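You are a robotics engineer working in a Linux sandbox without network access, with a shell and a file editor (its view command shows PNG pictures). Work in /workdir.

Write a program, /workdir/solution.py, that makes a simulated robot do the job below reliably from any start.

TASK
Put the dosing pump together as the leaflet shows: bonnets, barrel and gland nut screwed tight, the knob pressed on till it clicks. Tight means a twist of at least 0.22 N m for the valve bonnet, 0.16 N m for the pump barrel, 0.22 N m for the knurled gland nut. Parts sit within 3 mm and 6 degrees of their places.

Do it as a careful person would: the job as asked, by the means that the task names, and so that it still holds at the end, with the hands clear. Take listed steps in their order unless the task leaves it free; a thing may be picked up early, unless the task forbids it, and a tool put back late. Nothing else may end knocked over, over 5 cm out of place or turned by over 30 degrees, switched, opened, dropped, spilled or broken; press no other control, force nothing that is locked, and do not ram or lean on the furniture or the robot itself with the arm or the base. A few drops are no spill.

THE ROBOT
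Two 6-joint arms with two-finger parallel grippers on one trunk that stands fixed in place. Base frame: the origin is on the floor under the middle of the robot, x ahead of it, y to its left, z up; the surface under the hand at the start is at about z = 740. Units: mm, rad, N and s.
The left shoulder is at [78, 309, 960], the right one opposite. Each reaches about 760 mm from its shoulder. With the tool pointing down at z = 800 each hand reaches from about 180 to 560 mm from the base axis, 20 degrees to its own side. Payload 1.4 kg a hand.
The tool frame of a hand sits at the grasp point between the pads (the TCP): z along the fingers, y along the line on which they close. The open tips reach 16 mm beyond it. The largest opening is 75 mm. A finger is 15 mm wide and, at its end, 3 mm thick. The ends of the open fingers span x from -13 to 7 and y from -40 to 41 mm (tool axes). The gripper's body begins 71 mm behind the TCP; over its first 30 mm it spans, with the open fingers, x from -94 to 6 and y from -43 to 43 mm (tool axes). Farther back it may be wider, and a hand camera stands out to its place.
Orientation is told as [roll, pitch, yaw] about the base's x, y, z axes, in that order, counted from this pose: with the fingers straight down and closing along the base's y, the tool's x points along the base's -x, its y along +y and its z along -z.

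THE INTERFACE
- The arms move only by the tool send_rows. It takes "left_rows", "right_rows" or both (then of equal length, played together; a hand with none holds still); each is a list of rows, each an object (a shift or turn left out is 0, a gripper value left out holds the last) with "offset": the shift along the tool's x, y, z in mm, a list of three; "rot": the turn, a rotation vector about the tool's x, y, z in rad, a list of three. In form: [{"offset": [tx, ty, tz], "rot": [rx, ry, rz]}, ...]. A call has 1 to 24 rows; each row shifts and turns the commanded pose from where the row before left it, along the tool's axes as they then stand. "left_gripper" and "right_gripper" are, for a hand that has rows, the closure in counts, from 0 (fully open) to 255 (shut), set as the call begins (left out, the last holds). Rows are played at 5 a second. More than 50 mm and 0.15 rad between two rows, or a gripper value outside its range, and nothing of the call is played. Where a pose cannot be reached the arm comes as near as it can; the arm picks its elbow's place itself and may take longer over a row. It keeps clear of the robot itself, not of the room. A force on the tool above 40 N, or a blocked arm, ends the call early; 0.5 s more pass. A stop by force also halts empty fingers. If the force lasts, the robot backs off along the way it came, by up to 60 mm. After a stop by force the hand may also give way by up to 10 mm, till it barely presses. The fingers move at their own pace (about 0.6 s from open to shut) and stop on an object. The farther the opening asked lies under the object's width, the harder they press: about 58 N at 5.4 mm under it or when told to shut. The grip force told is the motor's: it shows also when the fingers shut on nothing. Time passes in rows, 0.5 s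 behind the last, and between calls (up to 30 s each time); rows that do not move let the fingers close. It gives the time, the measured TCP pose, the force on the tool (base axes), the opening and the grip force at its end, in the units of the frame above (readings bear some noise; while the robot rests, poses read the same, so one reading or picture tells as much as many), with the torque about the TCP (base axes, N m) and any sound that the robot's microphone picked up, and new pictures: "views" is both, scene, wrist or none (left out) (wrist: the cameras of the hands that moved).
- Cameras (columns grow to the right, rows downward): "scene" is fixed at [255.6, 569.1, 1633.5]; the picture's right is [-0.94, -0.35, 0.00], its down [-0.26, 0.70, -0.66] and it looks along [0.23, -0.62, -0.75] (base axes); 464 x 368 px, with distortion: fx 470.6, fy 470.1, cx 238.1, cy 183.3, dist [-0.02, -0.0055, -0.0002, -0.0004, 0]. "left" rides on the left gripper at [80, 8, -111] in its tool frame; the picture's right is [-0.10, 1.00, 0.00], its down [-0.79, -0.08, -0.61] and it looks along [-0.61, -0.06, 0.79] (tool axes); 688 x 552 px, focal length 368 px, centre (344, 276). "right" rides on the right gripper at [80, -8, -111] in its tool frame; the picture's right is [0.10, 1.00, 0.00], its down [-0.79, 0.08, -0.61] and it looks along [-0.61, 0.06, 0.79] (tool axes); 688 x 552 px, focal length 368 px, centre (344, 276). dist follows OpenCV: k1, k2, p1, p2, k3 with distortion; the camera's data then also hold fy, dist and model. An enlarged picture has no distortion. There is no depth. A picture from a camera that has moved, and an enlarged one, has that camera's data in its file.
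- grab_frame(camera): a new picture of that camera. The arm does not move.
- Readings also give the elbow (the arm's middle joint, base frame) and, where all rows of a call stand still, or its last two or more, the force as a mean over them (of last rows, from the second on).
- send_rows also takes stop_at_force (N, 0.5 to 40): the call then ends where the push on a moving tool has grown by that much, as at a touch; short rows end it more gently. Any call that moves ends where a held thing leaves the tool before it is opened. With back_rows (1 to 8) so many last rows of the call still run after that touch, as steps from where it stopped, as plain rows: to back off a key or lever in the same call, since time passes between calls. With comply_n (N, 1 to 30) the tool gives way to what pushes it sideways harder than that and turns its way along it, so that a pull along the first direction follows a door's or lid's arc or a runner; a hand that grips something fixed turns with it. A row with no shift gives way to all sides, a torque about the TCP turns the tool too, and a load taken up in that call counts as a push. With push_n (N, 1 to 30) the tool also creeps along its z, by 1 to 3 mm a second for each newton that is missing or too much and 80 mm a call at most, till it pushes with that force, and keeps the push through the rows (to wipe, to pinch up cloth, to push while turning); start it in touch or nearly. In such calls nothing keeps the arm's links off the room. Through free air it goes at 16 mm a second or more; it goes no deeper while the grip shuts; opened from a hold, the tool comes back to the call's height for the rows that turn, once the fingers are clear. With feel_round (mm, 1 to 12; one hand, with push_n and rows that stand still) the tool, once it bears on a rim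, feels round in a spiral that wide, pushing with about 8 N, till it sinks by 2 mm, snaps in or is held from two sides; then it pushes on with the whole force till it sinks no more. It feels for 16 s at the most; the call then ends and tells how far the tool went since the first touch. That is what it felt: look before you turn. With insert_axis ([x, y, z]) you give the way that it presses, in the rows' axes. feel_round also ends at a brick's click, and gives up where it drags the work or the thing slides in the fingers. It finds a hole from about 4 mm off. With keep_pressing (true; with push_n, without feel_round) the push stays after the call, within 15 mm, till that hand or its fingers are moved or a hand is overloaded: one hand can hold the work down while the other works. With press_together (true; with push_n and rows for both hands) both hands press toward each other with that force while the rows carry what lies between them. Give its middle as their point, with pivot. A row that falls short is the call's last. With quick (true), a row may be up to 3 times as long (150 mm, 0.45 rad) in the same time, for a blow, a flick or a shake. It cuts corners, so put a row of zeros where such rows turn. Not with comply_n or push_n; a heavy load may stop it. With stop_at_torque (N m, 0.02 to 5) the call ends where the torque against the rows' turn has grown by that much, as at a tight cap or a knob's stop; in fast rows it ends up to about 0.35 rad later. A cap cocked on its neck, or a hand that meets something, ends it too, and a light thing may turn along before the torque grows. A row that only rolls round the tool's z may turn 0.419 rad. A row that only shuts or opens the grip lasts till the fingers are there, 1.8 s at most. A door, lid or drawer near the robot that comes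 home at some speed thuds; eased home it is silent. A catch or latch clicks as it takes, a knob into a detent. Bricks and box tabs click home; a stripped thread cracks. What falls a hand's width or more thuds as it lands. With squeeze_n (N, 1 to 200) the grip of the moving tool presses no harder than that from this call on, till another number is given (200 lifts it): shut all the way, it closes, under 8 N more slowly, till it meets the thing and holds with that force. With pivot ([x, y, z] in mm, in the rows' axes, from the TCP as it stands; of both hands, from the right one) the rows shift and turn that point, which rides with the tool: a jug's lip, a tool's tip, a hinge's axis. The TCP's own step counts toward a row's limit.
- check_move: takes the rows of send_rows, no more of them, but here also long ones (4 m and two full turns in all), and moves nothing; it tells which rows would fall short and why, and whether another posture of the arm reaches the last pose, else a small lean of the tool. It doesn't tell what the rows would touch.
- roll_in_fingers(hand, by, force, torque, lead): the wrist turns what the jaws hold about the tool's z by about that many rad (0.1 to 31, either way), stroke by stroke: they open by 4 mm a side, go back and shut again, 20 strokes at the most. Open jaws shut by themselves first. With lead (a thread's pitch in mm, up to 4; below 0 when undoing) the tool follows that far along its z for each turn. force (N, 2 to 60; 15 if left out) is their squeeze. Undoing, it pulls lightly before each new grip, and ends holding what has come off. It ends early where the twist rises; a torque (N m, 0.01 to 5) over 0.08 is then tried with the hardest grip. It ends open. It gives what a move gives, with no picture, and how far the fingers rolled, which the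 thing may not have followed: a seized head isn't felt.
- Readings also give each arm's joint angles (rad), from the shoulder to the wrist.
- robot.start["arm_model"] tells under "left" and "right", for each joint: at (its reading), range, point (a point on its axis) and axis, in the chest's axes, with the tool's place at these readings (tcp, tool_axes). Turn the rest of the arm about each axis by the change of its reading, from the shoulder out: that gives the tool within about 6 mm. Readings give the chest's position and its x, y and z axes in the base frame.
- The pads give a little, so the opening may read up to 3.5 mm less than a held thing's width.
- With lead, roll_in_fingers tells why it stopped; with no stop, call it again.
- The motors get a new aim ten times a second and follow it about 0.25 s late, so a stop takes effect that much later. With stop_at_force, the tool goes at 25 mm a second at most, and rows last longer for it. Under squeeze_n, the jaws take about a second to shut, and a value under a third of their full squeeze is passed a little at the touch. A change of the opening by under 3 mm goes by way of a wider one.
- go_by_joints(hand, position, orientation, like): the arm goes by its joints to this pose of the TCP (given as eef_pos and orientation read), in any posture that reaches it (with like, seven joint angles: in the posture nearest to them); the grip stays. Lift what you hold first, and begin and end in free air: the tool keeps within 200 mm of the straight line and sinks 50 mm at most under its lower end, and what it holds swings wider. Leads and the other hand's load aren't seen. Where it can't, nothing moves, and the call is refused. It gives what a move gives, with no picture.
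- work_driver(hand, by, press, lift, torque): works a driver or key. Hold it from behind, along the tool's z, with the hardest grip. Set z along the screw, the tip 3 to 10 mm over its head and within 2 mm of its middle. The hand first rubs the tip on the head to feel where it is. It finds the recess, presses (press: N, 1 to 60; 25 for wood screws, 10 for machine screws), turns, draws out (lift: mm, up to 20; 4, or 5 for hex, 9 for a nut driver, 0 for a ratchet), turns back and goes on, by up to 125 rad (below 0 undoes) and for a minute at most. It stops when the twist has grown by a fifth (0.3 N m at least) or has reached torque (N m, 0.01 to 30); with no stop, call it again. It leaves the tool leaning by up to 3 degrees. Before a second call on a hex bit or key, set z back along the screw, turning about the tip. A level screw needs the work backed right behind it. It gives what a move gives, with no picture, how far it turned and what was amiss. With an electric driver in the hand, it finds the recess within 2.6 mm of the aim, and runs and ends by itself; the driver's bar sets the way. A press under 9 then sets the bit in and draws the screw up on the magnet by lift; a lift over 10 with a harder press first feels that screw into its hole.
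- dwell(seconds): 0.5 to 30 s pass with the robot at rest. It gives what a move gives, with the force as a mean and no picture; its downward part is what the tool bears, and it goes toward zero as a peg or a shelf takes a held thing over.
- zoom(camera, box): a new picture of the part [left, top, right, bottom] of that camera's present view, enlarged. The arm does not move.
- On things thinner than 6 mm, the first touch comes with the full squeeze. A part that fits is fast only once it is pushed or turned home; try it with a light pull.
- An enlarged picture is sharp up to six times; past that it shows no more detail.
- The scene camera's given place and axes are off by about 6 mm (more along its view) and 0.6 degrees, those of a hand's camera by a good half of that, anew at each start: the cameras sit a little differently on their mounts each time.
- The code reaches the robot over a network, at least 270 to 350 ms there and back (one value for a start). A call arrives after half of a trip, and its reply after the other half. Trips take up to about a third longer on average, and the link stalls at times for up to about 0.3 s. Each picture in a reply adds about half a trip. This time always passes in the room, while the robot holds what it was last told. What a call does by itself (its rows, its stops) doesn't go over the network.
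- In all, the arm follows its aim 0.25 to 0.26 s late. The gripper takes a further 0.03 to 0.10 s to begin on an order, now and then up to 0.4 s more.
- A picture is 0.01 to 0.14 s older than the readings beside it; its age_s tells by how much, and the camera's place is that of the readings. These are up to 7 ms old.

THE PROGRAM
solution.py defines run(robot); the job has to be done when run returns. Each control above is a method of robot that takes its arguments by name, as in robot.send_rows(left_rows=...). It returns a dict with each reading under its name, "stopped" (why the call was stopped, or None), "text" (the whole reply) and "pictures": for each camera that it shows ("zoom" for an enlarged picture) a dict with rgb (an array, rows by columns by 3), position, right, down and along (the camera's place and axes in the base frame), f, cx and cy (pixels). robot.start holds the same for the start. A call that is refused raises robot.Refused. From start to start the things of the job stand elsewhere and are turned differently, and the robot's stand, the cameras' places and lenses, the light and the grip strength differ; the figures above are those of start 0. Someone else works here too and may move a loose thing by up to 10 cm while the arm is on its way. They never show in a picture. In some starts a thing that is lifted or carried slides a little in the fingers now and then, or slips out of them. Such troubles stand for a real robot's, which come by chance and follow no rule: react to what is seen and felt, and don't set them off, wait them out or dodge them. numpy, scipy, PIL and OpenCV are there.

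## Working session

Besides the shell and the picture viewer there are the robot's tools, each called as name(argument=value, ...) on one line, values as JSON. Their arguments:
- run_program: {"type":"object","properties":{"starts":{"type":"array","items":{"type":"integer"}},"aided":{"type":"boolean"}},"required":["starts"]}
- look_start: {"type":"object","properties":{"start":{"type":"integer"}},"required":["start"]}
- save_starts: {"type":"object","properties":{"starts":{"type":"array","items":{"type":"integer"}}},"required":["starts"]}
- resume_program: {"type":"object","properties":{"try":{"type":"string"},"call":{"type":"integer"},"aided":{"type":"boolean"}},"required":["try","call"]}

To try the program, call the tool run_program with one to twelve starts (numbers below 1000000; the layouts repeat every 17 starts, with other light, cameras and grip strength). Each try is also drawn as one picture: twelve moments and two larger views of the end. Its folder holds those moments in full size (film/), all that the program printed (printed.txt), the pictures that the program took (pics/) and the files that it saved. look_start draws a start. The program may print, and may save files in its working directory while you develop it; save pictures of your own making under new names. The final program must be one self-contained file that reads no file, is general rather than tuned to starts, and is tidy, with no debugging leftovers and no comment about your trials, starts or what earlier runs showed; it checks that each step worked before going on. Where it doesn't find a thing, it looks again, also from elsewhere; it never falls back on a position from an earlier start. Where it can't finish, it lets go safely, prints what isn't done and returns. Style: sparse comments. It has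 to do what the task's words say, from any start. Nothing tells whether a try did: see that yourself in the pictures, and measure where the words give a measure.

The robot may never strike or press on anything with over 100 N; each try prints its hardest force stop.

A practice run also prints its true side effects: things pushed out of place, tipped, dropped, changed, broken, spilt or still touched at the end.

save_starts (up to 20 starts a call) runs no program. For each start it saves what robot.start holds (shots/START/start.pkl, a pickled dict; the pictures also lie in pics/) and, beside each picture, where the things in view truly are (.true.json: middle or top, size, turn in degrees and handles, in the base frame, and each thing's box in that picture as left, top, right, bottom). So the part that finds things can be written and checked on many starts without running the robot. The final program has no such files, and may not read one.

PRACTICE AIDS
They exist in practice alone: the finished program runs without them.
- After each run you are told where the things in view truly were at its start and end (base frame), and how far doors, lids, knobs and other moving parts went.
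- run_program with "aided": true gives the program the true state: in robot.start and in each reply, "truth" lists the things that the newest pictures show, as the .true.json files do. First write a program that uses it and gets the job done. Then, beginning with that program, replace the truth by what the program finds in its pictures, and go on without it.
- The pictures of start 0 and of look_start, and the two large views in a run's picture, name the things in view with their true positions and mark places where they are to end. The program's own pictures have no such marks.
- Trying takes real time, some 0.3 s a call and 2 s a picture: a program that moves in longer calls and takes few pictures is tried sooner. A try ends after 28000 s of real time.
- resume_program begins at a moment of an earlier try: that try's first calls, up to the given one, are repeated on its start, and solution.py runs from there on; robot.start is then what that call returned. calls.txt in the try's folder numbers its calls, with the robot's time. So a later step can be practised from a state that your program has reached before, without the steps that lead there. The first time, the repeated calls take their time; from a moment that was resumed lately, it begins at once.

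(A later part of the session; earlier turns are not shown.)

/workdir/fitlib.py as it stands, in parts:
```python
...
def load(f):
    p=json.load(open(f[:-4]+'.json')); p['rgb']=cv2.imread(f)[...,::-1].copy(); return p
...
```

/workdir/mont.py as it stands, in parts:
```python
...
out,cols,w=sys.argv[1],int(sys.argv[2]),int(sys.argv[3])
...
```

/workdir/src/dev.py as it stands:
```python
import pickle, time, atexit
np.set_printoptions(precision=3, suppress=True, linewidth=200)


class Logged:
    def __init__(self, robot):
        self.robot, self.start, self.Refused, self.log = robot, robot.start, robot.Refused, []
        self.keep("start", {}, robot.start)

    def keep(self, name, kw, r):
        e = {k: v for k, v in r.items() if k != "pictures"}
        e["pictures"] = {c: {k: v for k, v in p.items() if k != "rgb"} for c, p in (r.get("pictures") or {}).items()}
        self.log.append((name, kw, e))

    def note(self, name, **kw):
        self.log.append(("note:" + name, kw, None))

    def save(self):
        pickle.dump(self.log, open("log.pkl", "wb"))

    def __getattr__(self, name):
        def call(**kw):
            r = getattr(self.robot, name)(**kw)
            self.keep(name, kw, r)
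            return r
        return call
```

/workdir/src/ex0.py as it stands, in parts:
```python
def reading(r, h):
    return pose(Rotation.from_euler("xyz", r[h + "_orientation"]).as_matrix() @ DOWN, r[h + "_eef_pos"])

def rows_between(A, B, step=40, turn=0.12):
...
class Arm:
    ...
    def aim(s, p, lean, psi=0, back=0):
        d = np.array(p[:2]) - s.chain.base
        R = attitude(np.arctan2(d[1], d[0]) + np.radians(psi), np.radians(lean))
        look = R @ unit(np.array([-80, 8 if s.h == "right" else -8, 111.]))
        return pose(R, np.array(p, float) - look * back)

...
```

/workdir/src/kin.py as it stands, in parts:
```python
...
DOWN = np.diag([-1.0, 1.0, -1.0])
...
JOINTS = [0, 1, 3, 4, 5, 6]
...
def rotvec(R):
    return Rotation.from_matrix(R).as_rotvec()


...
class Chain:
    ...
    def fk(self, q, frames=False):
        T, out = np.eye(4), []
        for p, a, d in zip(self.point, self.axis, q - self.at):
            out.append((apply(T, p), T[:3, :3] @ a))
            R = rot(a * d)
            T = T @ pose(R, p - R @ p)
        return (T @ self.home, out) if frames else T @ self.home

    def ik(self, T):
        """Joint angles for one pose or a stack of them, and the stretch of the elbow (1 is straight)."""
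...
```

run_program(starts=[9,10,11,12,13,14,15,16], aided=true)

```text
start 9: the program ran to its end; ended at 71 s after 31 calls; force stops 0; side effects: none; picture: runs/008_start9/film.png
truly, at the start (base frame, mm): valve seat middle [375.0, 286.0, 748.0], turned 92.0 degrees; poppet middle [362.0, 175.0, 755.0], turned 103.0 degrees; valve spring middle [535.0, 148.0, 766.0], turned 13.0 degrees; valve seat middle [610.0, 293.0, 748.0], turned 155.0 degrees; poppet middle [676.0, 157.0, 755.0], turned -136.0 degrees; valve spring middle [432.0, 138.0, 748.0], turned -117.0 degrees; seal ring middle [354.0, 99.0, 744.0], turned 173.0 degrees; piston middle [341.0, -214.0, 792.0], turned 167.0 degrees; guide bush middle [581.0, -176.0, 748.0], turned -19.0 degrees; valve bonnet middle [602.0, 91.0, 775.0], turned -133.0 degrees; valve bonnet middle [633.0, -22.0, 775.0], turned 177.0 degrees; pump barrel middle [437.0, -311.0, 780.0], turned -96.0 degrees; knurled gland nut middle [483.0, -452.0, 752.0], turned 164.0 degrees; rod knob middle [378.0, -98.0, 751.0], turned 109.0 degrees
truly, at the end (base frame, mm): valve seat middle [375.0, 286.0, 748.0], turned 92.0 degrees; poppet middle [362.0, 175.0, 755.0], turned 103.0 degrees; valve spring middle [535.0, 148.0, 766.0], turned 13.0 degrees; valve seat middle [610.0, 293.0, 748.0], turned 155.0 degrees; poppet middle [676.0, 157.0, 755.0], turned -136.0 degrees; valve spring middle [432.0, 138.0, 748.0], turned -117.0 degrees; seal ring middle [354.0, 99.0, 744.0], turned 173.0 degrees; piston middle [341.0, -214.0, 792.0], turned 167.0 degrees; guide bush middle [581.0, -176.0, 748.0], turned -19.0 degrees; valve bonnet middle [602.0, 91.0, 775.0], turned -133.0 degrees; valve bonnet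 middle [633.0, -22.0, 775.0], turned 177.0 degrees; pump barrel middle [437.0, -311.0, 780.0], turned -96.0 degrees; knurled gland nut middle [483.0, -452.0, 752.0], turned 164.0 degrees; rod knob middle [378.0, -98.0, 751.0], turned 109.0 degrees

start 10: the program ran to its end; ended at 70 s after 31 calls; force stops 0; side effects: none; picture: runs/008_start10/film.png
truly, at the start (base frame, mm): valve seat middle [325.0, -59.0, 748.0], turned 170.0 degrees; poppet middle [541.0, -82.0, 755.0], turned 12.0 degrees; valve spring middle [587.0, -7.0, 748.0], turned 113.0 degrees; valve seat middle [360.0, -131.0, 748.0], turned -45.0 degrees; poppet middle [395.0, 8.0, 755.0], turned -46.0 degrees; valve spring middle [477.0, 339.0, 748.0], turned 171.0 degrees; seal ring middle [626.0, -205.0, 744.0], turned 143.0 degrees; piston middle [336.0, -373.0, 792.0], turned 168.0 degrees; guide bush middle [570.0, -278.0, 748.0], turned 99.0 degrees; valve bonnet middle [615.0, 124.0, 775.0], turned 120.0 degrees; valve bonnet middle [429.0, -277.0, 775.0], turned 44.0 degrees; pump barrel middle [600.0, -109.0, 780.0], turned 14.0 degrees; knurled gland nut middle [561.0, -447.0, 752.0], turned -111.0 degrees; rod knob middle [355.0, -246.0, 751.0], turned 146.0 degrees
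truly, at the end (base frame, mm): valve seat middle [325.0, -59.0, 748.0], turned 170.0 degrees; poppet middle [541.0, -82.0, 755.0], turned 12.0 degrees; valve spring middle [587.0, -7.0, 748.0], turned 113.0 degrees; valve seat middle [360.0, -131.0, 748.0], turned -45.0 degrees; poppet middle [395.0, 8.0, 755.0], turned -46.0 degrees; valve spring middle [477.0, 339.0, 748.0], turned 171.0 degrees; seal ring middle [626.0, -205.0, 744.0], turned 143.0 degrees; piston middle [336.0, -373.0, 792.0], turned 168.0 degrees; guide bush middle [570.0, -278.0, 748.0], turned 99.0 degrees; valve bonnet middle [615.0, 124.0, 775.0], turned 120.0 degrees; valve bonnet middle [429.0, -277.0, 775.0], turned 44.0 degrees; pump barrel middle [600.0, -109.0, 780.0], turned 14.0 degrees; knurled gland nut middle [561.0, -447.0, 752.0], turned -111.0 degrees; rod knob middle [355.0, -246.0, 751.0], turned 146.0 degrees

start 11: the program ran to its end; ended at 71 s after 31 calls; force stops 0; side effects: none; picture: runs/008_start11/film.png
truly, at the start (base frame, mm): valve seat middle [376.0, 535.0, 748.0], turned 172.0 degrees; poppet middle [258.0, 100.0, 755.0], turned -163.0 degrees; valve spring middle [342.0, 308.0, 748.0], turned 12.0 degrees; valve seat middle [526.0, 261.0, 748.0], turned -59.0 degrees; poppet middle [247.0, 215.0, 755.0], turned -125.0 degrees; valve spring middle [560.0, 467.0, 748.0], turned -163.0 degrees; seal ring middle [496.0, -217.0, 744.0], turned 3.0 degrees; piston middle [537.0, 41.0, 792.0], turned 22.0 degrees; guide bush middle [593.0, 219.0, 748.0], turned -9.0 degrees; valve bonnet middle [612.0, 513.0, 775.0], turned -171.0 degrees; valve bonnet middle [578.0, 366.0, 775.0], turned -49.0 degrees; pump barrel middle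 [317.0, 119.0, 780.0], turned 78.0 degrees; knurled gland nut middle [475.0, -78.0, 752.0], turned 140.0 degrees; rod knob middle [522.0, 150.0, 751.0], turned -149.0 degrees
truly, at the end (base frame, mm): valve seat middle [376.0, 535.0, 748.0], turned 172.0 degrees; valve spring middle [342.0, 308.0, 748.0], turned 12.0 degrees; valve seat middle [526.0, 261.0, 748.0], turned -59.0 degrees; valve spring middle [560.0, 467.0, 748.0], turned -163.0 degrees; seal ring middle [496.0, -217.0, 744.0], turned 3.0 degrees; piston middle [537.0, 41.0, 792.0], turned 22.0 degrees; guide bush middle [593.0, 219.0, 748.0], turned -9.0 degrees; valve bonnet middle [612.0, 513.0, 775.0], turned -171.0 degrees; valve bonnet middle [578.0, 366.0, 775.0], turned -49.0 degrees; pump barrel middle [317.0, 119.0, 780.0], turned 78.0 degrees; knurled gland nut middle [475.0, -78.0, 752.0], turned 140.0 degrees; rod knob middle [522.0, 150.0, 751.0], turned -149.0 degrees

start 12: the program ran to its end; ended at 72 s after 31 calls; force stops 0; side effects: none; picture: runs/008_start12/film.png
truly, at the start (base frame, mm): valve seat middle [308.0, 111.0, 748.0], turned 119.0 degrees; poppet middle [407.0, 145.0, 755.0], turned -107.0 degrees; valve spring middle [423.0, 108.0, 748.0], turned 152.0 degrees; valve seat middle [571.0, -88.0, 748.0], turned -20.0 degrees; poppet middle [544.0, 65.0, 755.0], turned 120.0 degrees; valve spring middle [360.0, 137.0, 748.0], turned 53.0 degrees; seal ring middle [293.0, -154.0, 744.0], turned 105.0 degrees; piston middle [607.0, -152.0, 792.0], turned 168.0 degrees; guide bush middle [632.0, -15.0, 748.0], turned -2.0 degrees; valve bonnet middle [335.0, 331.0, 775.0], turned 136.0 degrees; valve bonnet middle [743.0,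 151.0, 775.0], turned -138.0 degrees; pump barrel middle [561.0, -241.0, 780.0], turned 115.0 degrees; knurled gland nut middle [454.0, -225.0, 752.0], turned -111.0 degrees; rod knob middle [543.0, -158.0, 751.0], turned 101.0 degrees
truly, at the end (base frame, mm): valve seat middle [308.0, 111.0, 748.0], turned 119.0 degrees; poppet middle [407.0, 145.0, 755.0], turned -107.0 degrees; valve spring middle [423.0, 108.0, 748.0], turned 152.0 degrees; valve seat middle [571.0, -88.0, 748.0], turned -20.0 degrees; poppet middle [544.0, 65.0, 755.0], turned 120.0 degrees; valve spring middle [360.0, 137.0, 748.0], turned 53.0 degrees; seal ring middle [293.0, -154.0, 744.0], turned 105.0 degrees; piston middle [607.0, -152.0, 792.0], turned 168.0 degrees; guide bush middle [632.0, -15.0, 748.0], turned -2.0 degrees; valve bonnet middle [335.0, 331.0, 775.0], turned 136.0 degrees; valve bonnet middle [743.0, 151.0, 775.0], turned -138.0 degrees; pump barrel middle [561.0, -241.0, 780.0], turned 115.0 degrees; knurled gland nut middle [454.0, -225.0, 752.0], turned -111.0 degrees; rod knob middle [543.0, -158.0, 751.0], turned 101.0 degrees

start 13: the program ran to its end; ended at 74 s after 31 calls; force stops 0; side effects: none; picture: runs/008_start13/film.png
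truly, at the start (base frame, mm): valve seat middle [343.0, -8.0, 748.0], turned 120.0 degrees; poppet middle [628.0, 21.0, 755.0], turned -131.0 degrees; valve spring middle [364.0, 199.0, 748.0], turned -29.0 degrees; valve seat middle [421.0, -8.0, 748.0], turned 96.0 degrees; poppet middle [752.0, 365.0, 755.0], turned 82.0 degrees; seal ring middle [442.0, 67.0, 744.0], turned 9.0 degrees; piston middle [505.0, -261.0, 792.0], turned -172.0 degrees; guide bush middle [577.0, -216.0, 748.0], turned -140.0 degrees; valve bonnet middle [409.0, 287.0, 775.0], turned 1.0 degrees; valve bonnet middle [400.0, 140.0, 775.0], turned 112.0 degrees; pump barrel middle [408.0, -306.0, 780.0], turned 101.0 degrees; knurled gland nut middle [409.0, -79.0, 752.0], turned -34.0 degrees; rod knob middle [651.0, 168.0, 751.0], turned 0.0 degrees
truly, at the end (base frame, mm): valve seat middle [343.0, -8.0, 748.0], turned 120.0 degrees; poppet middle [628.0, 21.0, 755.0], turned -131.0 degrees; valve spring middle [364.0, 199.0, 748.0], turned -29.0 degrees; valve seat middle [421.0, -8.0, 748.0], turned 96.0 degrees; poppet middle [752.0, 365.0, 755.0], turned 82.0 degrees; seal ring middle [442.0, 67.0, 744.0], turned 9.0 degrees; piston middle [505.0, -261.0, 792.0], turned -172.0 degrees; guide bush middle [577.0, -216.0, 748.0], turned -140.0 degrees; valve bonnet middle [409.0, 287.0, 775.0], turned 1.0 degrees; valve bonnet middle [400.0, 140.0, 775.0], turned 112.0 degrees; pump barrel middle [408.0, -306.0, 780.0], turned 101.0 degrees; knurled gland nut middle [409.0, -79.0, 752.0], turned -34.0 degrees; rod knob middle [651.0, 168.0, 751.0], turned 0.0 degrees

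start 14: the program ran to its end; ended at 70 s after 31 calls; force stops 0; side effects: none; picture: runs/008_start14/film.png
truly, at the start (base frame, mm): valve seat middle [356.0, 237.0, 748.0], turned -20.0 degrees; poppet middle [348.0, 670.0, 755.0], turned 133.0 degrees; valve spring middle [245.0, 342.0, 748.0], turned -8.0 degrees; valve seat middle [438.0, 269.0, 748.0], turned -101.0 degrees; poppet middle [346.0, 472.0, 755.0], turned -30.0 degrees; valve spring middle [351.0, 400.0, 748.0], turned -137.0 degrees; seal ring middle [652.0, 390.0, 744.0], turned 43.0 degrees; piston middle [728.0, 278.0, 792.0], turned -145.0 degrees; guide bush middle [522.0, 509.0, 748.0], turned 64.0 degrees; valve bonnet middle [438.0, 563.0, 775.0], turned 123.0 degrees; valve bonnet middle [281.0, 747.0, 775.0], turned -167.0 degrees; pump barrel middle [502.0, 161.0, 780.0], turned 138.0 degrees; knurled gland nut middle [718.0, 43.0, 752.0], turned -96.0 degrees; rod knob middle [644.0, 197.0, 751.0], turned -83.0 degrees
truly, at the end (base frame, mm): valve seat middle [356.0, 237.0, 748.0], turned -20.0 degrees; poppet middle [348.0, 670.0, 755.0], turned 133.0 degrees; valve spring middle [245.0, 342.0, 748.0], turned -8.0 degrees; valve seat middle [438.0, 269.0, 748.0], turned -101.0 degrees; poppet middle [346.0, 472.0, 755.0], turned -30.0 degrees; valve spring middle [351.0, 400.0, 748.0], turned -137.0 degrees; seal ring middle [652.0, 390.0, 744.0], turned 43.0 degrees; piston middle [728.0, 278.0, 792.0], turned -145.0 degrees; guide bush middle [522.0, 509.0, 748.0], turned 64.0 degrees; valve bonnet middle [438.0, 563.0, 775.0], turned 123.0 degrees; valve bonnet middle [281.0, 747.0, 775.0], turned -167.0 degrees; pump barrel middle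 [502.0, 161.0, 780.0], turned 138.0 degrees; knurled gland nut middle [718.0, 43.0, 752.0], turned -96.0 degrees; rod knob middle [644.0, 197.0, 751.0], turned -83.0 degrees; leaflet middle [596.0, 656.0, 873.0], turned -42.0 degrees

start 15: the program ran to its end; ended at 71 s after 31 calls; force stops 0; side effects: none; picture: runs/008_start15/film.png
truly, at the start (base frame, mm): valve seat middle [690.0, 67.0, 748.0], turned 177.0 degrees; poppet middle [659.0, -3.0, 755.0], turned 8.0 degrees; valve spring middle [494.0, -43.0, 748.0], turned -142.0 degrees; valve seat middle [400.0, -149.0, 748.0], turned 126.0 degrees; poppet middle [365.0, -53.0, 755.0], turned -175.0 degrees; valve spring middle [476.0, -128.0, 748.0], turned -105.0 degrees; seal ring middle [646.0, -187.0, 744.0], turned -156.0 degrees; piston middle [649.0, -400.0, 792.0], turned 70.0 degrees; guide bush middle [752.0, -570.0, 748.0], turned -82.0 degrees; valve bonnet middle [505.0, 239.0, 775.0], turned 0.0 degrees; valve bonnet middle [357.0, -233.0, 775.0], turned 99.0 degrees; pump barrel middle [415.0, -517.0, 780.0], turned 169.0 degrees; knurled gland nut middle [493.0, -492.0, 752.0], turned -96.0 degrees; rod knob middle [540.0, -415.0, 751.0], turned -138.0 degrees
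truly, at the end (base frame, mm): valve seat middle [690.0, 67.0, 748.0], turned 177.0 degrees; poppet middle [659.0, -3.0, 755.0], turned 8.0 degrees; valve seat middle [400.0, -149.0, 748.0], turned 126.0 degrees; poppet middle [365.0, -53.0, 755.0], turned -175.0 degrees; valve spring middle [476.0, -128.0, 748.0], turned -105.0 degrees; seal ring middle [646.0, -187.0, 744.0], turned -156.0 degrees; piston middle [649.0, -400.0, 792.0], turned 70.0 degrees; guide bush middle [752.0, -570.0, 748.0], turned -82.0 degrees; valve bonnet middle [505.0, 239.0, 775.0], turned 0.0 degrees; valve bonnet middle [357.0, -233.0, 775.0], turned 99.0 degrees; pump barrel middle [415.0, -517.0, 780.0], turned 169.0 degrees; knurled gland nut middle [493.0, -492.0, 752.0], turned -96.0 degrees; rod knob middle [540.0, -415.0, 751.0], turned -138.0 degrees

start 16: the program ran to its end; ended at 72 s after 31 calls; force stops 0; side effects: none; picture: runs/008_start16/film.png
truly, at the start (base frame, mm): valve seat middle [382.0, 245.0, 748.0], turned -140.0 degrees; poppet middle [622.0, 174.0, 755.0], turned 133.0 degrees; valve spring middle [525.0, 45.0, 756.0], turned 117.0 degrees; valve seat middle [353.0, 167.0, 748.0], turned 25.0 degrees; poppet middle [570.0, 190.0, 755.0], turned -46.0 degrees; valve spring middle [473.0, 499.0, 748.0], turned -117.0 degrees; seal ring middle [370.0, 108.0, 744.0], turned -8.0 degrees; piston middle [690.0, -287.0, 792.0], turned 148.0 degrees; guide bush middle [577.0, 110.0, 748.0], turned 150.0 degrees; valve bonnet middle [687.0, 339.0, 775.0], turned -132.0 degrees; valve bonnet middle [628.0, 239.0, 775.0], turned -22.0 degrees; pump barrel middle [494.0, -246.0, 780.0], turned -54.0 degrees; knurled gland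 nut middle [331.0, 30.0, 752.0], turned 2.0 degrees; rod knob middle [590.0, -137.0, 751.0], turned 118.0 degrees
truly, at the end (base frame, mm): valve seat middle [382.0, 245.0, 748.0], turned -140.0 degrees; poppet middle [622.0, 174.0, 755.0], turned 133.0 degrees; valve spring middle [525.0, 45.0, 756.0], turned 117.0 degrees; valve seat middle [353.0, 167.0, 748.0], turned 25.0 degrees; poppet middle [570.0, 190.0, 755.0], turned -46.0 degrees; valve spring middle [473.0, 499.0, 748.0], turned -117.0 degrees; seal ring middle [370.0, 108.0, 744.0], turned -8.0 degrees; piston middle [690.0, -287.0, 792.0], turned 148.0 degrees; guide bush middle [577.0, 110.0, 748.0], turned 150.0 degrees; valve bonnet middle [687.0, 339.0, 775.0], turned -132.0 degrees; valve bonnet middle [628.0, 239.0, 775.0], turned -22.0 degrees; pump barrel middle [494.0, -246.0, 780.0], turned -54.0 degrees; knurled gland nut middle [331.0, 30.0, 752.0], turned 2.0 degrees; rod knob middle [590.0, -137.0, 751.0], turned 118.0 degrees
```

```bash
cd /workdir
ls runs/007_start7/pics | grep png | tr '\n' ' '; cat mont.py; python3 mont.py v/a.png 3 620 $(ls runs/007_start7/pics/*_right.png | tail -5 | tail -3) $(ls runs/007_start7/pics/*_left.png | tail -3)
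```

```text
000_left.png 000_right.png 000_scene.png 003_right.png 005_right.png 006_right.png 008_zoom.png 016_right.png 018_right.png 022_left.png 024_left.png 025_left.png 027_zoom.png 035_left.png 037_left.png 041_scene.png import sys,glob
from PIL import Image,ImageDraw
out,cols,w=sys.argv[1],int(sys.argv[2]),int(sys.argv[3])
fs=sys.argv[4:]
ims=[Image.open(f).convert('RGB') for f in fs]
h=int(w*ims[0].height/ims[0].width)
rows=(len(ims)+cols-1)//cols
M=Image.new('RGB',(cols*w,rows*h))
for j,(im,f) in enumerate(zip(ims,fs)):
    im=im.resize((w,h),Image.LANCZOS)
    ImageDraw.Draw(im).text((3,3),f.split('/')[-1][:-4],fill=(255,0,255))
    M.paste(im,((j%cols)*w,(j//cols)*h))
M.save(out)
```

View /workdir/v/a.png

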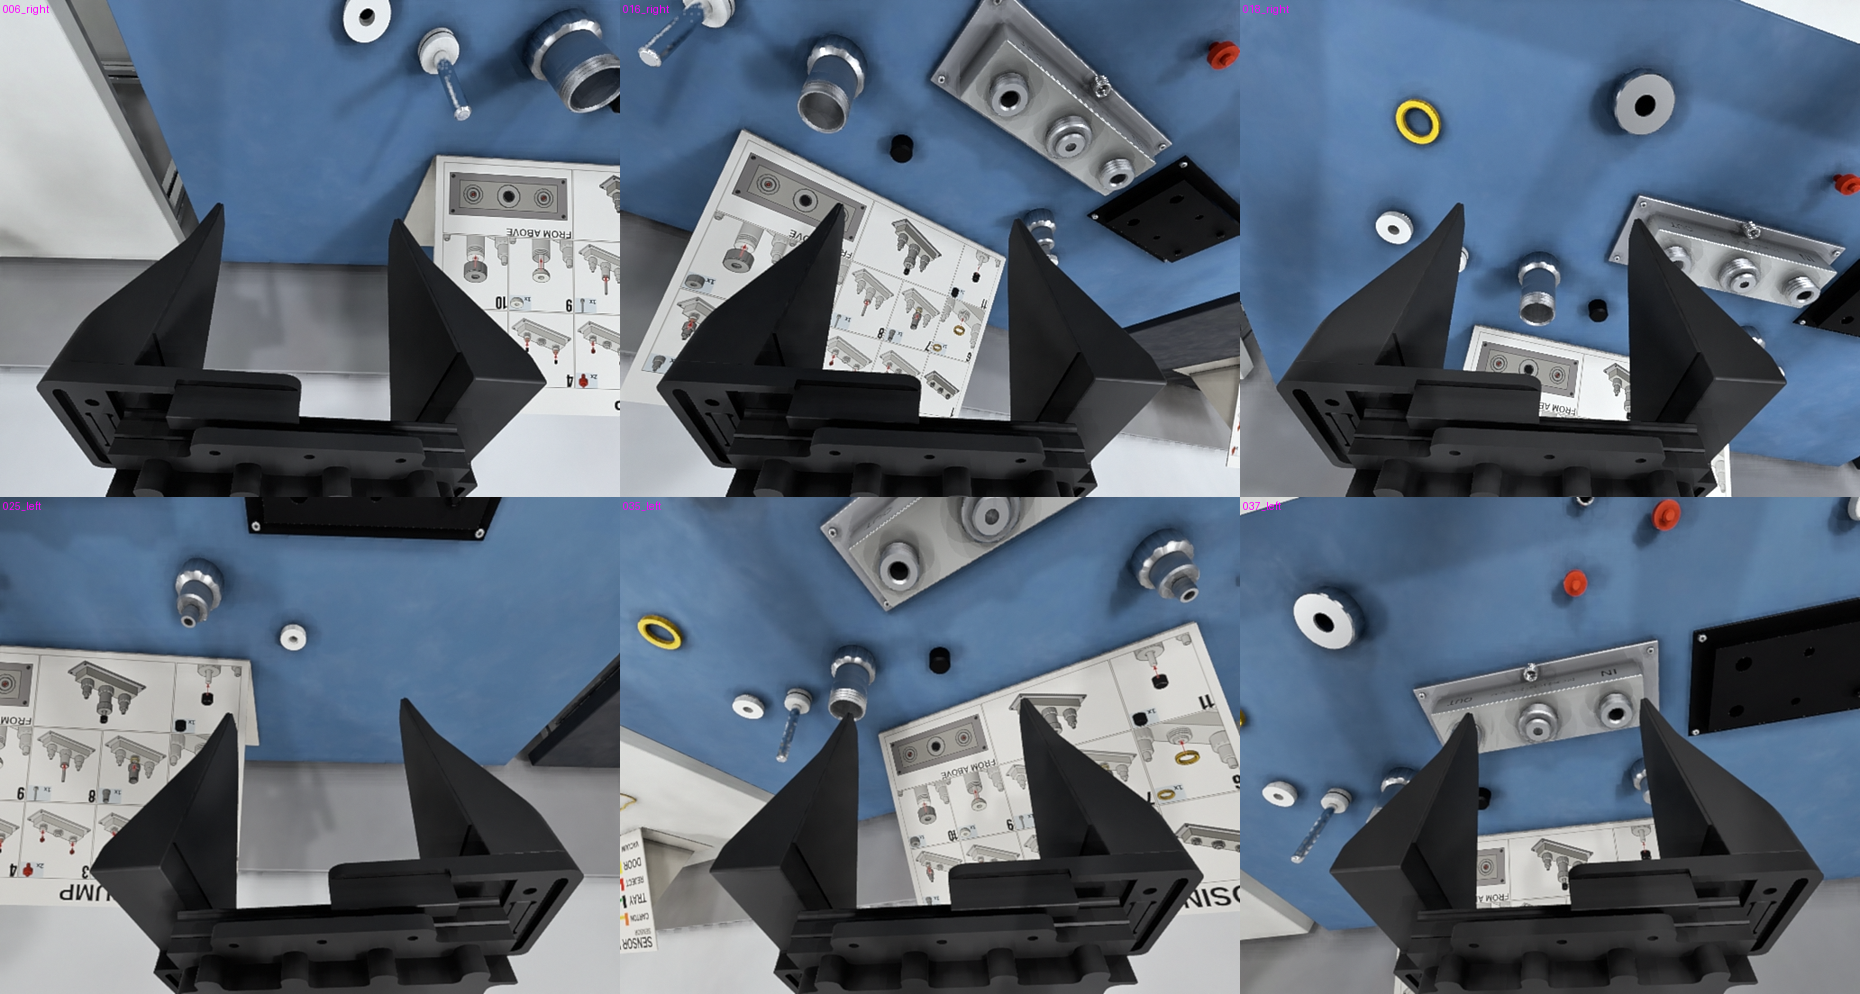

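```bash
cd /workdir && export OMP_NUM_THREADS=1 && python3 mont.py v/a.png 2 688 runs/007_start7/pics/*_zoom.png && cat > an4.py <<'E'
from fitlib import *
for run in sorted(glob.glob('runs/00[78]_start*'),key=lambda s:int(s.split('start')[1]))[::3]:
    L=pickle.load(open(run+'/log.pkl','rb'));out={}
    for i,(n,kw,e) in enumerate(L):
        if n=='note:cmd':
            e=L[i-1][2];h=kw['h'];q=np.array(e[h+'_joint angles'])[JOINTS]
            out.setdefault(h,[]).append((np.degrees(kw['dq']),np.degrees(kw['q']-q)))
    for h in out:
        o=out[h];up=(o[4][1]+o[5][1])/2;dn=(o[7][1]+o[8][1])/2
        print(run[9:],h[0],'band',(up-dn)/2,'mid',(up+dn)/2, 'step',(o[5][1]-o[4][1]))
for d,l in out['right']: print(d,l)
E
python3 an4.py
```

```text
start0 r band [0.35 1.49 0.34 0.81 0.74 0.66] mid [ 0.09 -0.32  0.01  0.17 -0.11 -0.1 ] step [-0.01  0.39 -0.22  0.22 -0.06 -0.08]
start0 l band [ 0.25  1.89 -0.36  1.    0.51  0.56] mid [ 0.1   0.04 -0.93  0.38  0.09 -0.04] step [-0.01 -0.53 -0.1  -0.52 -0.12 -0.19]
start3 r band [0.35 1.55 0.77 0.61 0.67 0.69] mid [ 0.33  0.06 -0.49  0.02  0.05  0.17] step [ 0.1   0.5  -0.16  0.11 -0.01 -0.08]
start3 l band [0.35 1.39 0.91 0.7  0.67 0.68] mid [ 0.27  0.4  -1.27  0.24  0.11  0.18] step [ 0.1   0.39 -0.67  0.17  0.11 -0.08]
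start6 r band [0.32 1.03 0.88 0.18 0.71 0.68] mid [ 0.07  0.39 -0.85  0.25  0.16 -0.1 ] step [ 0.1  -0.24  0.19 -0.52  0.05 -0.31]
start6 l band [ 0.35  1.76 -0.52  0.92  0.74  0.58] mid [ 0.16  0.15 -0.94  0.35  0.01  0.09] step [ 0.1  -0.7   0.3  -0.86  0.17 -0.13]
start9 r band [0.32 1.55 0.45 0.71 0.52 0.53] mid [ 0.07 -0.48  0.17 -0.16  0.11 -0.02] step [-0.12  0.5  -0.9   0.28 -0.06 -0.19]
start9 l band [ 0.38  1.59 -0.06  0.92  0.64  0.49] mid [ 0.02 -0.65  0.63 -0.61 -0.12 -0.03] step [ 0.1  -0.01  0.3  -0.23  0.17 -0.08]
start12 r band [0.18 1.12 0.7  0.41 0.57 0.62] mid [ 0.03 -0.68  1.33 -1.07  0.01 -0.03] step [ 0.1   0.5  -1.71  0.22  0.05 -0.02]
start12 l band [0.27 1.46 0.25 0.42 0.52 0.72] mid [ 0.02 -0.72  0.67 -0.36 -0.03  0.14] step [ 0.1  -0.24 -1.19 -0.52  0.11  0.15]
start15 r band [ 0.3   1.51 -0.05  0.6   0.64  0.62] mid [-0.01  0.38 -1.79  0.41  0.11  0.1 ] step [ 0.1  -0.53  0.41 -0.46  0.17  0.21]
start15 l band [ 0.27  1.65 -0.23  1.08  0.62  0.62] mid [ 0.02 -0.   -0.59  0.14  0.04 -0.02] step [ 0.1   0.28 -0.9   0.22 -0.12 -0.02]
[ 30.13  13.08 -11.84  -2.21  -0.25 -14.54] [ 0.15  0.7  -0.69 -0.31 -0.04 -0.61]
[ -6.46  17.54 -34.78  -1.79   0.25  14.53] [-0.3   2.14 -2.87  0.59  0.21  0.92]
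[35. -0.  0. -0.  0. -0.] [ 0.1   1.68 -1.95  0.99  0.39  0.12]
[0.52 1.95 1.5  1.12 0.83 1.05] [ 0.45  1.68 -0.45  1.03  0.7   0.54]
[0.52 1.95 1.5  1.12 0.83 1.05] [ 0.23  2.14 -2.04  1.23  0.66  0.61]
[0.1  0.39 0.3  0.22 0.17 0.21] [ 0.34  1.62 -1.63  0.77  0.83  0.82]
[-0.53 -1.95 -1.5  -1.13 -0.82 -1.05] [ 0.04 -0.22 -2.67  0.05  0.   -0.23]
[-0.53 -1.95 -1.5  -1.13 -0.82 -1.05] [-0.31 -1.14 -1.65 -0.28 -0.54 -0.48]
[-0.11 -0.39 -0.3  -0.23 -0.16 -0.21] [-0.3  -1.12 -1.83 -0.1  -0.53 -0.57]
[33. -0.  0. -0.  0. -0.] [-0.19 -1.12 -0.34  0.13 -0.3  -0.8 ]
[ -5.46 -17.54  34.79   1.79   0.25  14.53] [-0.67 -1.59  1.04  0.2   0.07  0.21]
[-86.21 -13.08  11.83   2.21  -0.25 -14.54] [-0.18 -1.38  0.84  0.41 -0.53 -0.69]
```

View /workdir/v/a.png

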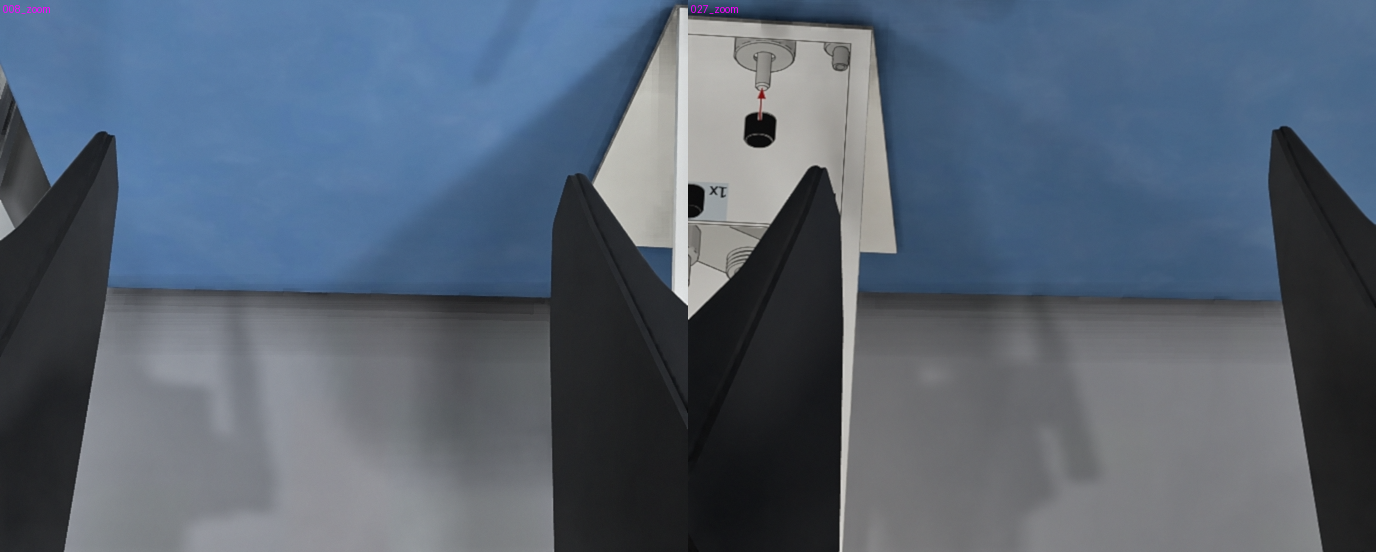

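```bash
cd /workdir && cat > ex6.py <<'E'
FR = np.radians([0.35, 1.3, 1.0, 0.75, 0.55, 0.7])
def jrows(robot, arm, qs, still=1, tag="", **kw):
    rows = []
    for q in qs:
        T = arm.chain.fk(q)
        rows += rows_between(arm.cmd, T, 49, .149); arm.cmd = T
    rows += [{}] * still
    while len(rows) > 24:
        arm.rows(rows[:20]); rows = rows[20:]
    r = arm.rows(rows, **kw)
    robot.note("cmd", h=arm.h, q=qs[-1], tag=tag)
    return r
def run(robot):
    robot = Logged(robot)
    try:
        a = Arm(robot, "right")
        T = a.aim((300, -400, 950), 10); a.cmd = T
        robot.go_by_joints(hand=a.h, position=T[:3, 3].tolist(), orientation=Rotation.from_matrix(T[:3, :3] @ DOWN).as_euler("xyz").tolist())
        for name, q1 in (("mid", np.array([0., .8, 1.2, .75, 1.57, 0])), ("far", np.array([0., 1.05, .5, 1.1, 1.57, 0]))):
            q = a.chain.ik(a.cmd)[0]
            jrows(robot, a, np.linspace(q, q1, 14)[1:], 4, name + "0"); q = q1
            sg = np.array([1, -1, 1, 1, 1, 1])
            jrows(robot, a, np.linspace(q, q + sg * np.radians(3), 9)[1:], 1, name + "1"); q = q + sg * np.radians(3)
            for i in range(14):
                q = q + sg * np.radians(.1); jrows(robot, a, [q], 1, name + "stair")
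            for i in range(5):
                jrows(robot, a, np.linspace(q, q - sg * np.radians(1.5), 16)[1:], 1, name + "ramp"); q = q - sg * np.radians(1.5)
            for i in range(4):
                q = q + np.radians([.5, -.5, .5, .5, .5, .5])
                jrows(robot, a, [q + FR * sg * (-1) ** (k // 2) * (1.6 - (k // 2) * .12) for k in range(22)] + [q], 1, name + "dither")
    finally:
        robot.save()
E
cat src/kin.py src/dev.py src/ex0.py ex6.py > solution.py; cat > an5.py <<'E'
from fitlib import *
L=pickle.load(open(sys.argv[1]+'/log.pkl','rb'))
for i,(n,kw,e) in enumerate(L):
    if n=='note:cmd':
        e=L[i-1][2];h=kw['h'];q=np.array(e[h+'_joint angles'])[JOINTS]
        print(kw['tag'],' '.join('%.2f'%v for v in np.degrees(kw['q']-q)))
print(L[-2][2]['text'])
E
```

```text
(no output)
```

run_program(starts=[1])

```text
start 1: the program ran to its end; ended at 139 s after 51 calls; force stops 0; side effects: none; picture: runs/009_start1/film.png
truly, at the start (base frame, mm): valve seat middle [393.0, 61.0, 748.0], turned 171.0 degrees; poppet middle [348.0, 277.0, 755.0], turned -135.0 degrees; valve spring middle [445.0, 248.0, 751.0], turned 83.0 degrees; valve seat middle [301.0, 141.0, 748.0], turned 39.0 degrees; poppet middle [660.0, 126.0, 755.0], turned 126.0 degrees; valve spring middle [376.0, 386.0, 748.0], turned -106.0 degrees; seal ring middle [356.0, -25.0, 744.0], turned -138.0 degrees; piston middle [574.0, -50.0, 792.0], turned 69.0 degrees; guide bush middle [656.0, -216.0, 748.0], turned -131.0 degrees; valve bonnet middle [594.0, 86.0, 775.0], turned 88.0 degrees; valve bonnet middle [361.0, 126.0, 775.0], turned 77.0 degrees; pump barrel middle [451.0, -309.0, 780.0], turned 179.0 degrees; knurled gland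 nut middle [525.0, -247.0, 752.0], turned -3.0 degrees; rod knob middle [312.0, -178.0, 751.0], turned 23.0 degrees
truly, at the end (base frame, mm): valve seat middle [393.0, 61.0, 748.0], turned 171.0 degrees; poppet middle [348.0, 277.0, 755.0], turned -135.0 degrees; valve spring middle [445.0, 248.0, 751.0], turned 83.0 degrees; valve seat middle [301.0, 141.0, 748.0], turned 39.0 degrees; poppet middle [660.0, 126.0, 755.0], turned 126.0 degrees; valve spring middle [376.0, 386.0, 748.0], turned -106.0 degrees; seal ring middle [356.0, -25.0, 744.0], turned -138.0 degrees; piston middle [574.0, -50.0, 792.0], turned 69.0 degrees; guide bush middle [656.0, -216.0, 748.0], turned -131.0 degrees; valve bonnet middle [594.0, 86.0, 775.0], turned 88.0 degrees; valve bonnet middle [361.0, 126.0, 775.0], turned 77.0 degrees; pump barrel middle [451.0, -309.0, 780.0], turned 179.0 degrees; knurled gland nut middle [525.0, -247.0, 752.0], turned -3.0 degrees; rod knob middle [312.0, -178.0, 751.0], turned 23.0 degrees; leaflet middle [803.0, 21.0, 873.0], turned -91.0 degrees
```

```bash
cd /workdir && python3 an5.py runs/009_start1
```

```text
mid0 0.11 1.43 -1.83 -0.11 0.17 -0.69
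mid1 0.31 -1.45 0.77 0.59 0.65 0.59
midstair 0.41 -1.55 0.64 0.58 0.64 0.69
midstair 0.39 -1.65 0.56 0.68 0.74 0.62
midstair 0.49 -1.58 0.38 0.66 0.84 0.72
midstair 0.48 -1.57 0.36 0.76 0.88 0.48
midstair 0.58 -1.38 0.23 0.75 0.98 0.58
midstair 0.51 -1.37 0.16 0.85 1.08 0.62
midstair 0.38 -1.24 -0.14 0.95 0.66 0.38
midstair 0.48 -1.34 -0.04 0.99 0.76 0.42
midstair 0.58 -1.38 0.06 1.09 0.86 0.52
midstair 0.50 -1.25 -0.13 1.19 0.96 0.50
midstair 0.60 -1.18 -0.25 1.29 0.95 0.60
midstair 0.42 -1.28 -0.27 0.59 0.48 0.42
midstair 0.40 -1.38 -0.17 0.58 0.58 0.40
midstair 0.50 -1.36 -0.07 0.68 0.68 0.50
midramp -0.42 0.02 -0.94 -0.65 -0.65 -0.48
midramp -0.32 1.24 -1.06 -0.83 -0.55 -0.49
midramp -0.39 1.42 -1.13 -0.33 -0.56 -0.62
midramp -0.40 1.54 -1.37 -0.51 -0.57 -0.68
midramp -0.41 1.55 -1.44 -0.52 -0.64 -0.69
middither -0.02 0.25 -0.65 0.15 -0.14 -0.02
middither 0.08 0.15 -0.67 0.08 -0.04 -0.09
middither 0.12 0.11 -0.45 0.46 0.06 0.00
middither 0.10 0.13 -0.64 0.28 -0.07 -0.01
far0 0.40 2.23 -3.27 1.83 0.57 0.40
far1 0.48 0.04 -2.56 2.03 0.94 0.59
farstair 0.52 -0.12 -0.74 0.64 0.98 0.52
farstair 0.62 -0.45 -0.87 0.51 1.08 0.62
farstair 0.32 -0.32 -1.97 0.84 0.55 0.49
farstair 0.42 -0.54 -1.53 0.82 0.54 0.48
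farstair 0.41 -0.75 -1.14 0.75 0.64 0.52
farstair 0.51 -0.56 -1.84 0.91 0.68 0.62
farstair 0.49 -0.66 -1.74 1.01 0.78 0.49
farstair 0.48 -0.82 -1.47 0.94 0.88 0.48
farstair 0.52 -0.63 -1.66 0.92 0.98 0.52
farstair 0.39 -0.22 -2.53 1.42 0.56 0.50
farstair 0.38 -0.32 -1.97 1.24 0.66 0.38
farstair 0.42 -0.53 -1.53 1.11 0.76 0.42
farstair 0.52 -0.63 -1.43 1.15 0.86 0.52
farstair 0.50 -0.73 -1.33 1.25 0.85 0.50
farramp -0.42 0.88 -1.45 0.55 -0.42 -0.60
farramp -0.32 0.83 -0.55 0.14 -0.66 -0.61
farramp -0.39 0.04 1.05 -0.79 -0.73 -0.79
farramp -0.28 1.37 -0.74 0.23 -0.45 -0.40
farramp -0.41 -0.97 -0.18 -0.58 -0.64 -0.69
fardither -0.08 0.88 -1.63 1.12 -0.02 -0.02
fardither 0.08 0.84 -2.33 1.05 0.13 0.02
fardither 0.00 0.34 -2.34 1.44 -0.05 -0.11
fardither -0.13 0.07 -2.76 0.85 -0.07 0.10
t: 138.4
left_eef_pos: [294.9, 156.3, 978.3]
left_orientation: [-0.009, 0.003, -0.005]
left_ft_force: [-0.4, -0.2, 0.8]
left_wrist_torque: [-0.02, 0.01, 0.01]
left_gripper_width: 75.2
left_finger_force: 0.1
left_joint angles: [0.471, 0.157, 0.0, 1.663, 1.319, 1.56, 0.466]
left_elbow: [114.4, 272.9, 1219.8]
right_eef_pos: [629.4, -307.8, 907.0]
right_orientation: [0.009, -0.478, 0.005]
right_ft_force: [-0.5, 0.3, -0.2]
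right_wrist_torque: [0.02, -0.01, -0.02]
right_gripper_width: 74.8
right_finger_force: 0.1
right_joint angles: [-0.017, 1.068, 0.0, 0.529, 1.066, 1.552, -0.021]
right_elbow: [311.1, -304.3, 1087.9]
right joints allow a turn about the tool's z of: [2.094, -2.094]
chest position: [-0.1, -0.1, 959.9]
chest axes: [[1.0, 0.0, 0.0], [0.0, 1.0, 0.0], [0.0, 0.0, 1.0]]
```

```bash
cd /workdir && cat > an5.py <<'E'
from fitlib import *
exec(open('src/ex0.py').read())
L=pickle.load(open(sys.argv[1]+'/log.pkl','rb'));s=L[0][2]
c=Chain(s['arm_model']['right'],np.array(s['chest position']));last=None
f=lambda a:' '.join('%6.2f'%v for v in a)
for i,(n,kw,e) in enumerate(L):
    if n=='note:cmd':
        e=L[i-1][2];h=kw['h'];q=np.array(e[h+'_joint angles'])[JOINTS];T=reading(e,h);C=c.fk(kw['q'])
        if last is not None and ('far' in kw['tag'] or 'dither' in kw['tag']): print(kw['tag'][:6],f(np.degrees(q-last)[1:4]),'|',f((C-T)[[0,2],3]),f([np.degrees(rotvec(C[:3,:3]@T[:3,:3].T))[1]]),'|',f((c.fk(q)-T)[[0,2],3]),'|',f(e['right_ft_force']))
        last=q
E
python3 an5.py runs/009_start1; sed -n 5,6p runs/009_start1/calls.txt | cut -c1-600
```

```text
middit   0.80  -0.29  -0.17 |   2.34   1.75  -0.32 |   0.19   0.60 |  -0.50  -0.40   0.10
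middit  -0.40   0.52   0.57 |   2.14   1.50  -0.36 |  -0.60  -0.66 |   0.20  -0.10   0.40
middit  -0.46   0.29   0.11 |   0.20   0.67   0.10 |   0.04  -0.32 |  -0.30  -0.40   0.30
middit  -0.52   0.69   0.69 |   1.81   1.74  -0.29 |  -0.03  -0.30 |  -1.20   0.20  -0.20
far0  11.12 -36.38  19.60 |   0.84  -6.25   0.82 |  -0.08  -0.74 |  -4.00  -0.60  -1.00
far1  -0.80   2.29   2.81 |  -0.63  10.68  -0.59 |  -0.06  -0.55 |  -0.80  -0.20  -1.10
farsta   0.06  -1.72   1.49 |  -0.52   4.67  -0.38 |  -0.10   0.23 |  -0.20  -0.10  -0.40
farsta   0.23   0.23   0.23 |   0.49   7.66  -0.81 |  -0.19  -0.63 |   3.30   0.20   1.50
farsta  -0.23   1.20  -0.23 |   2.80  12.75  -1.52 |   0.05   0.19 |  -1.20   0.00  -0.30
farsta   0.11  -0.34   0.11 |   1.80  12.33  -1.31 |   0.30   0.15 |   1.30   0.10  -0.10
farsta   0.11  -0.29   0.17 |   0.61  12.22  -1.22 |  -0.13   0.04 |   3.30   0.20   0.90
farsta  -0.29   0.80  -0.06 |   2.11  13.91  -1.53 |  -0.03  -0.10 |   1.30   0.70   0.00
farsta   0.00   0.00   0.00 |   1.41  13.90  -1.44 |  -0.08  -0.40 |  -0.60   0.10  -0.90
farsta   0.06  -0.17   0.17 |   1.11  13.79  -1.47 |   0.07  -0.59 |   3.90   0.50   1.40
farsta  -0.29   0.29   0.11 |   1.51  13.88  -1.43 |  -0.05   0.21 |   4.60   0.00   0.30
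farsta  -0.52   0.97  -0.40 |   2.51  14.27  -1.46 |   0.51   0.32 |   0.40   0.20   0.20
farsta   0.00  -0.46   0.29 |   1.10  12.07  -1.20 |   0.04  -0.05 |  -1.50  -0.90  -0.90
farsta   0.11  -0.34   0.23 |   0.20  11.96  -1.11 |  -0.12   0.09 |   2.00  -0.40   0.50
farsta   0.00   0.00   0.06 |  -0.31  12.35  -1.02 |  -0.16   0.14 |   3.10   0.10  -0.30
farsta   0.00   0.00   0.00 |  -0.82  12.75  -0.93 |  -0.00   0.25 |   2.50  -0.30   0.40
farram  -0.11  -1.38  -0.80 |   1.96  -0.90  -0.11 |   0.17   0.07 |   1.60   0.50   1.60
farram   1.55  -2.41  -1.09 |   0.76  -5.72   0.42 |   0.13  -0.68 |   1.10  -0.60   1.20
farram   2.29  -3.09  -0.57 |   0.17  -4.92   0.32 |   0.02   0.27 |   1.40  -0.10   1.80
farram   0.17   0.29  -2.52 |   0.35  -9.38   0.80 |   0.07   0.06 |  -0.90   0.30   0.50
farram   3.84  -2.06  -0.69 |   3.67  11.59  -1.76 |   0.10   0.14 |   3.60   0.60   1.00
fardit  -2.35   1.95  -1.20 |  -0.61  -0.85   0.37 |  -0.13   0.14 |  -2.40   0.50  -0.20
fardit  -0.46   1.20   0.57 |   1.95   3.53  -0.42 |  -0.04  -0.04 |  -1.30   0.20  -0.40
fardit   0.00   0.52   0.11 |   1.05   7.32  -0.47 |   0.14  -0.66 |  -2.20  -0.30  -0.40
fardit  -0.23   0.92   1.09 |   4.71  13.83  -1.90 |  -0.12   0.15 |  -0.50   0.30  -0.20
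5 11.1 s send_rows
6 12.4 s send_rows
```

```bash
cd /workdir && cat > an6.py <<'E'
from fitlib import *
exec(open('src/ex0.py').read())
L=pickle.load(open(sys.argv[1]+'/log.pkl','rb'));s=L[0][2]
c=Chain(s['arm_model']['right'],np.array(s['chest position']));last=None
f=lambda a:' '.join('%5.2f'%v for v in a)
k=0
for i,(n,kw,e) in enumerate(L):
    if n=='note:cmd':
        e=L[i-1][2];h=kw['h'];q=np.array(e[h+'_joint angles'])[JOINTS];T,fr=c.fk(q,True)
        F=np.array(e['right_ft_force']);M=np.array(e['right_wrist_torque'])
        tau=[a@(M+np.cross((T[:3,3]-p)/1000,F)) for p,a in fr]
        k+=1
        if k in(1,2,6,10,13,14,17,18,19,20,21,22,23,26,27,28,30,33,36,41,42,43,44,45,46,47,50): print(kw['tag'][:6],f(np.degrees(kw['q']-q)),'|',f(tau))
E
python3 an6.py runs/009_start1
```

```text
mid0  0.11  1.43 -1.83 -0.11  0.17 -0.69 | -0.25  0.49  0.91  0.65  0.08 -0.02
mid1  0.31 -1.45  0.77  0.59  0.65  0.59 | -0.22 -0.26 -0.65 -0.52  0.06 -0.03
midsta  0.48 -1.57  0.36  0.76  0.88  0.48 | -0.17 -0.13 -0.66 -0.60  0.03  0.02
midsta  0.48 -1.34 -0.04  0.99  0.76  0.42 | -0.52 -0.20 -0.72 -0.64  0.13 -0.10
midsta  0.60 -1.18 -0.25  1.29  0.95  0.60 | -0.05 -0.63 -1.27 -0.95 -0.01 -0.03
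midsta  0.42 -1.28 -0.27  0.59  0.48  0.42 | -0.35 -0.01 -0.50 -0.51  0.12 -0.06
midram -0.42  0.02 -0.94 -0.65 -0.65 -0.48 |  0.69  0.40  0.71  0.51 -0.23  0.07
midram -0.32  1.24 -1.06 -0.83 -0.55 -0.49 |  0.36  0.31  1.02  0.88 -0.09  0.04
midram -0.39  1.42 -1.13 -0.33 -0.56 -0.62 |  0.02  0.43  0.75  0.55  0.03  0.02
midram -0.40  1.54 -1.37 -0.51 -0.57 -0.68 | -0.15  0.45  0.94  0.73  0.08 -0.00
midram -0.41  1.55 -1.44 -0.52 -0.64 -0.69 |  0.21  0.10  0.74  0.72 -0.06  0.07
middit -0.02  0.25 -0.65  0.15 -0.14 -0.02 | -0.23  0.03  0.14  0.14  0.06 -0.00
middit  0.08  0.15 -0.67  0.08 -0.04 -0.09 | -0.08 -0.20 -0.16 -0.05  0.02  0.03
far0  0.40  2.23 -3.27  1.83  0.57  0.40 | -0.34  0.68  1.02  1.01  0.10 -0.03
far1  0.48  0.04 -2.56  2.03  0.94  0.59 | -0.04  0.59  0.47  0.24  0.02 -0.06
farsta  0.52 -0.12 -0.74  0.64  0.98  0.52 |  0.03  0.22  0.16  0.07 -0.03 -0.07
farsta  0.32 -0.32 -1.97  0.84  0.55  0.49 |  0.08  0.19  0.30  0.29 -0.05 -0.04
farsta  0.51 -0.56 -1.84  0.91  0.68  0.62 |  0.41 -0.05 -0.25 -0.32 -0.15 -0.02
farsta  0.52 -0.63 -1.66  0.92  0.98  0.52 | -0.14 -0.37 -0.96 -1.14  0.04  0.03
farsta  0.50 -0.73 -1.33  1.25  0.85  0.50 | -0.16 -0.33 -0.60 -0.64  0.04 -0.08
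farram -0.42  0.88 -1.45  0.55 -0.42 -0.60 |  0.25 -0.83 -0.71 -0.42 -0.06 -0.01
farram -0.32  0.83 -0.55  0.14 -0.66 -0.61 | -0.37 -0.64 -0.53 -0.31  0.14 -0.02
farram -0.39  0.04  1.05 -0.79 -0.73 -0.79 | -0.10 -1.00 -0.77 -0.43  0.03  0.04
farram -0.28  1.37 -0.74  0.23 -0.45 -0.40 |  0.09 -0.24 -0.01  0.17  0.00  0.06
farram -0.41 -0.97 -0.18 -0.58 -0.64 -0.69 |  0.40 -0.75 -0.92 -0.89 -0.10  0.05
fardit -0.08  0.88 -1.63  1.12 -0.02 -0.02 |  0.26  0.19  0.44  0.54 -0.13  0.03
fardit -0.13  0.07 -2.76  0.85 -0.07  0.10 |  0.15  0.13  0.14  0.12 -0.06  0.04
```

```bash
cd /workdir
ls runs/003_start9/pics runs/005_start9/pics | grep zoom.png | tr '\n' ' '; python3 mont.py v/a.png 7 230 runs/003_start9/pics/*zoom.png runs/005_start9/pics/*zoom.png
```

```text
005_zoom.png 008_zoom.png 010_zoom.png 013_zoom.png 015_zoom.png 017_zoom.png 020_zoom.png 022_zoom.png 024_zoom.png 027_zoom.png 029_zoom.png 032_zoom.png 036_zoom.png 038_zoom.png 040_zoom.png 043_zoom.png 045_zoom.png 048_zoom.png 050_zoom.png 052_zoom.png 055_zoom.png 057_zoom.png 060_zoom.png 062_zoom.png 006_zoom.png 012_zoom.png 018_zoom.png 024_zoom.png 030_zoom.png 036_zoom.png 045_zoom.png 051_zoom.png 057_zoom.png 063_zoom.png 069_zoom.png 
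```

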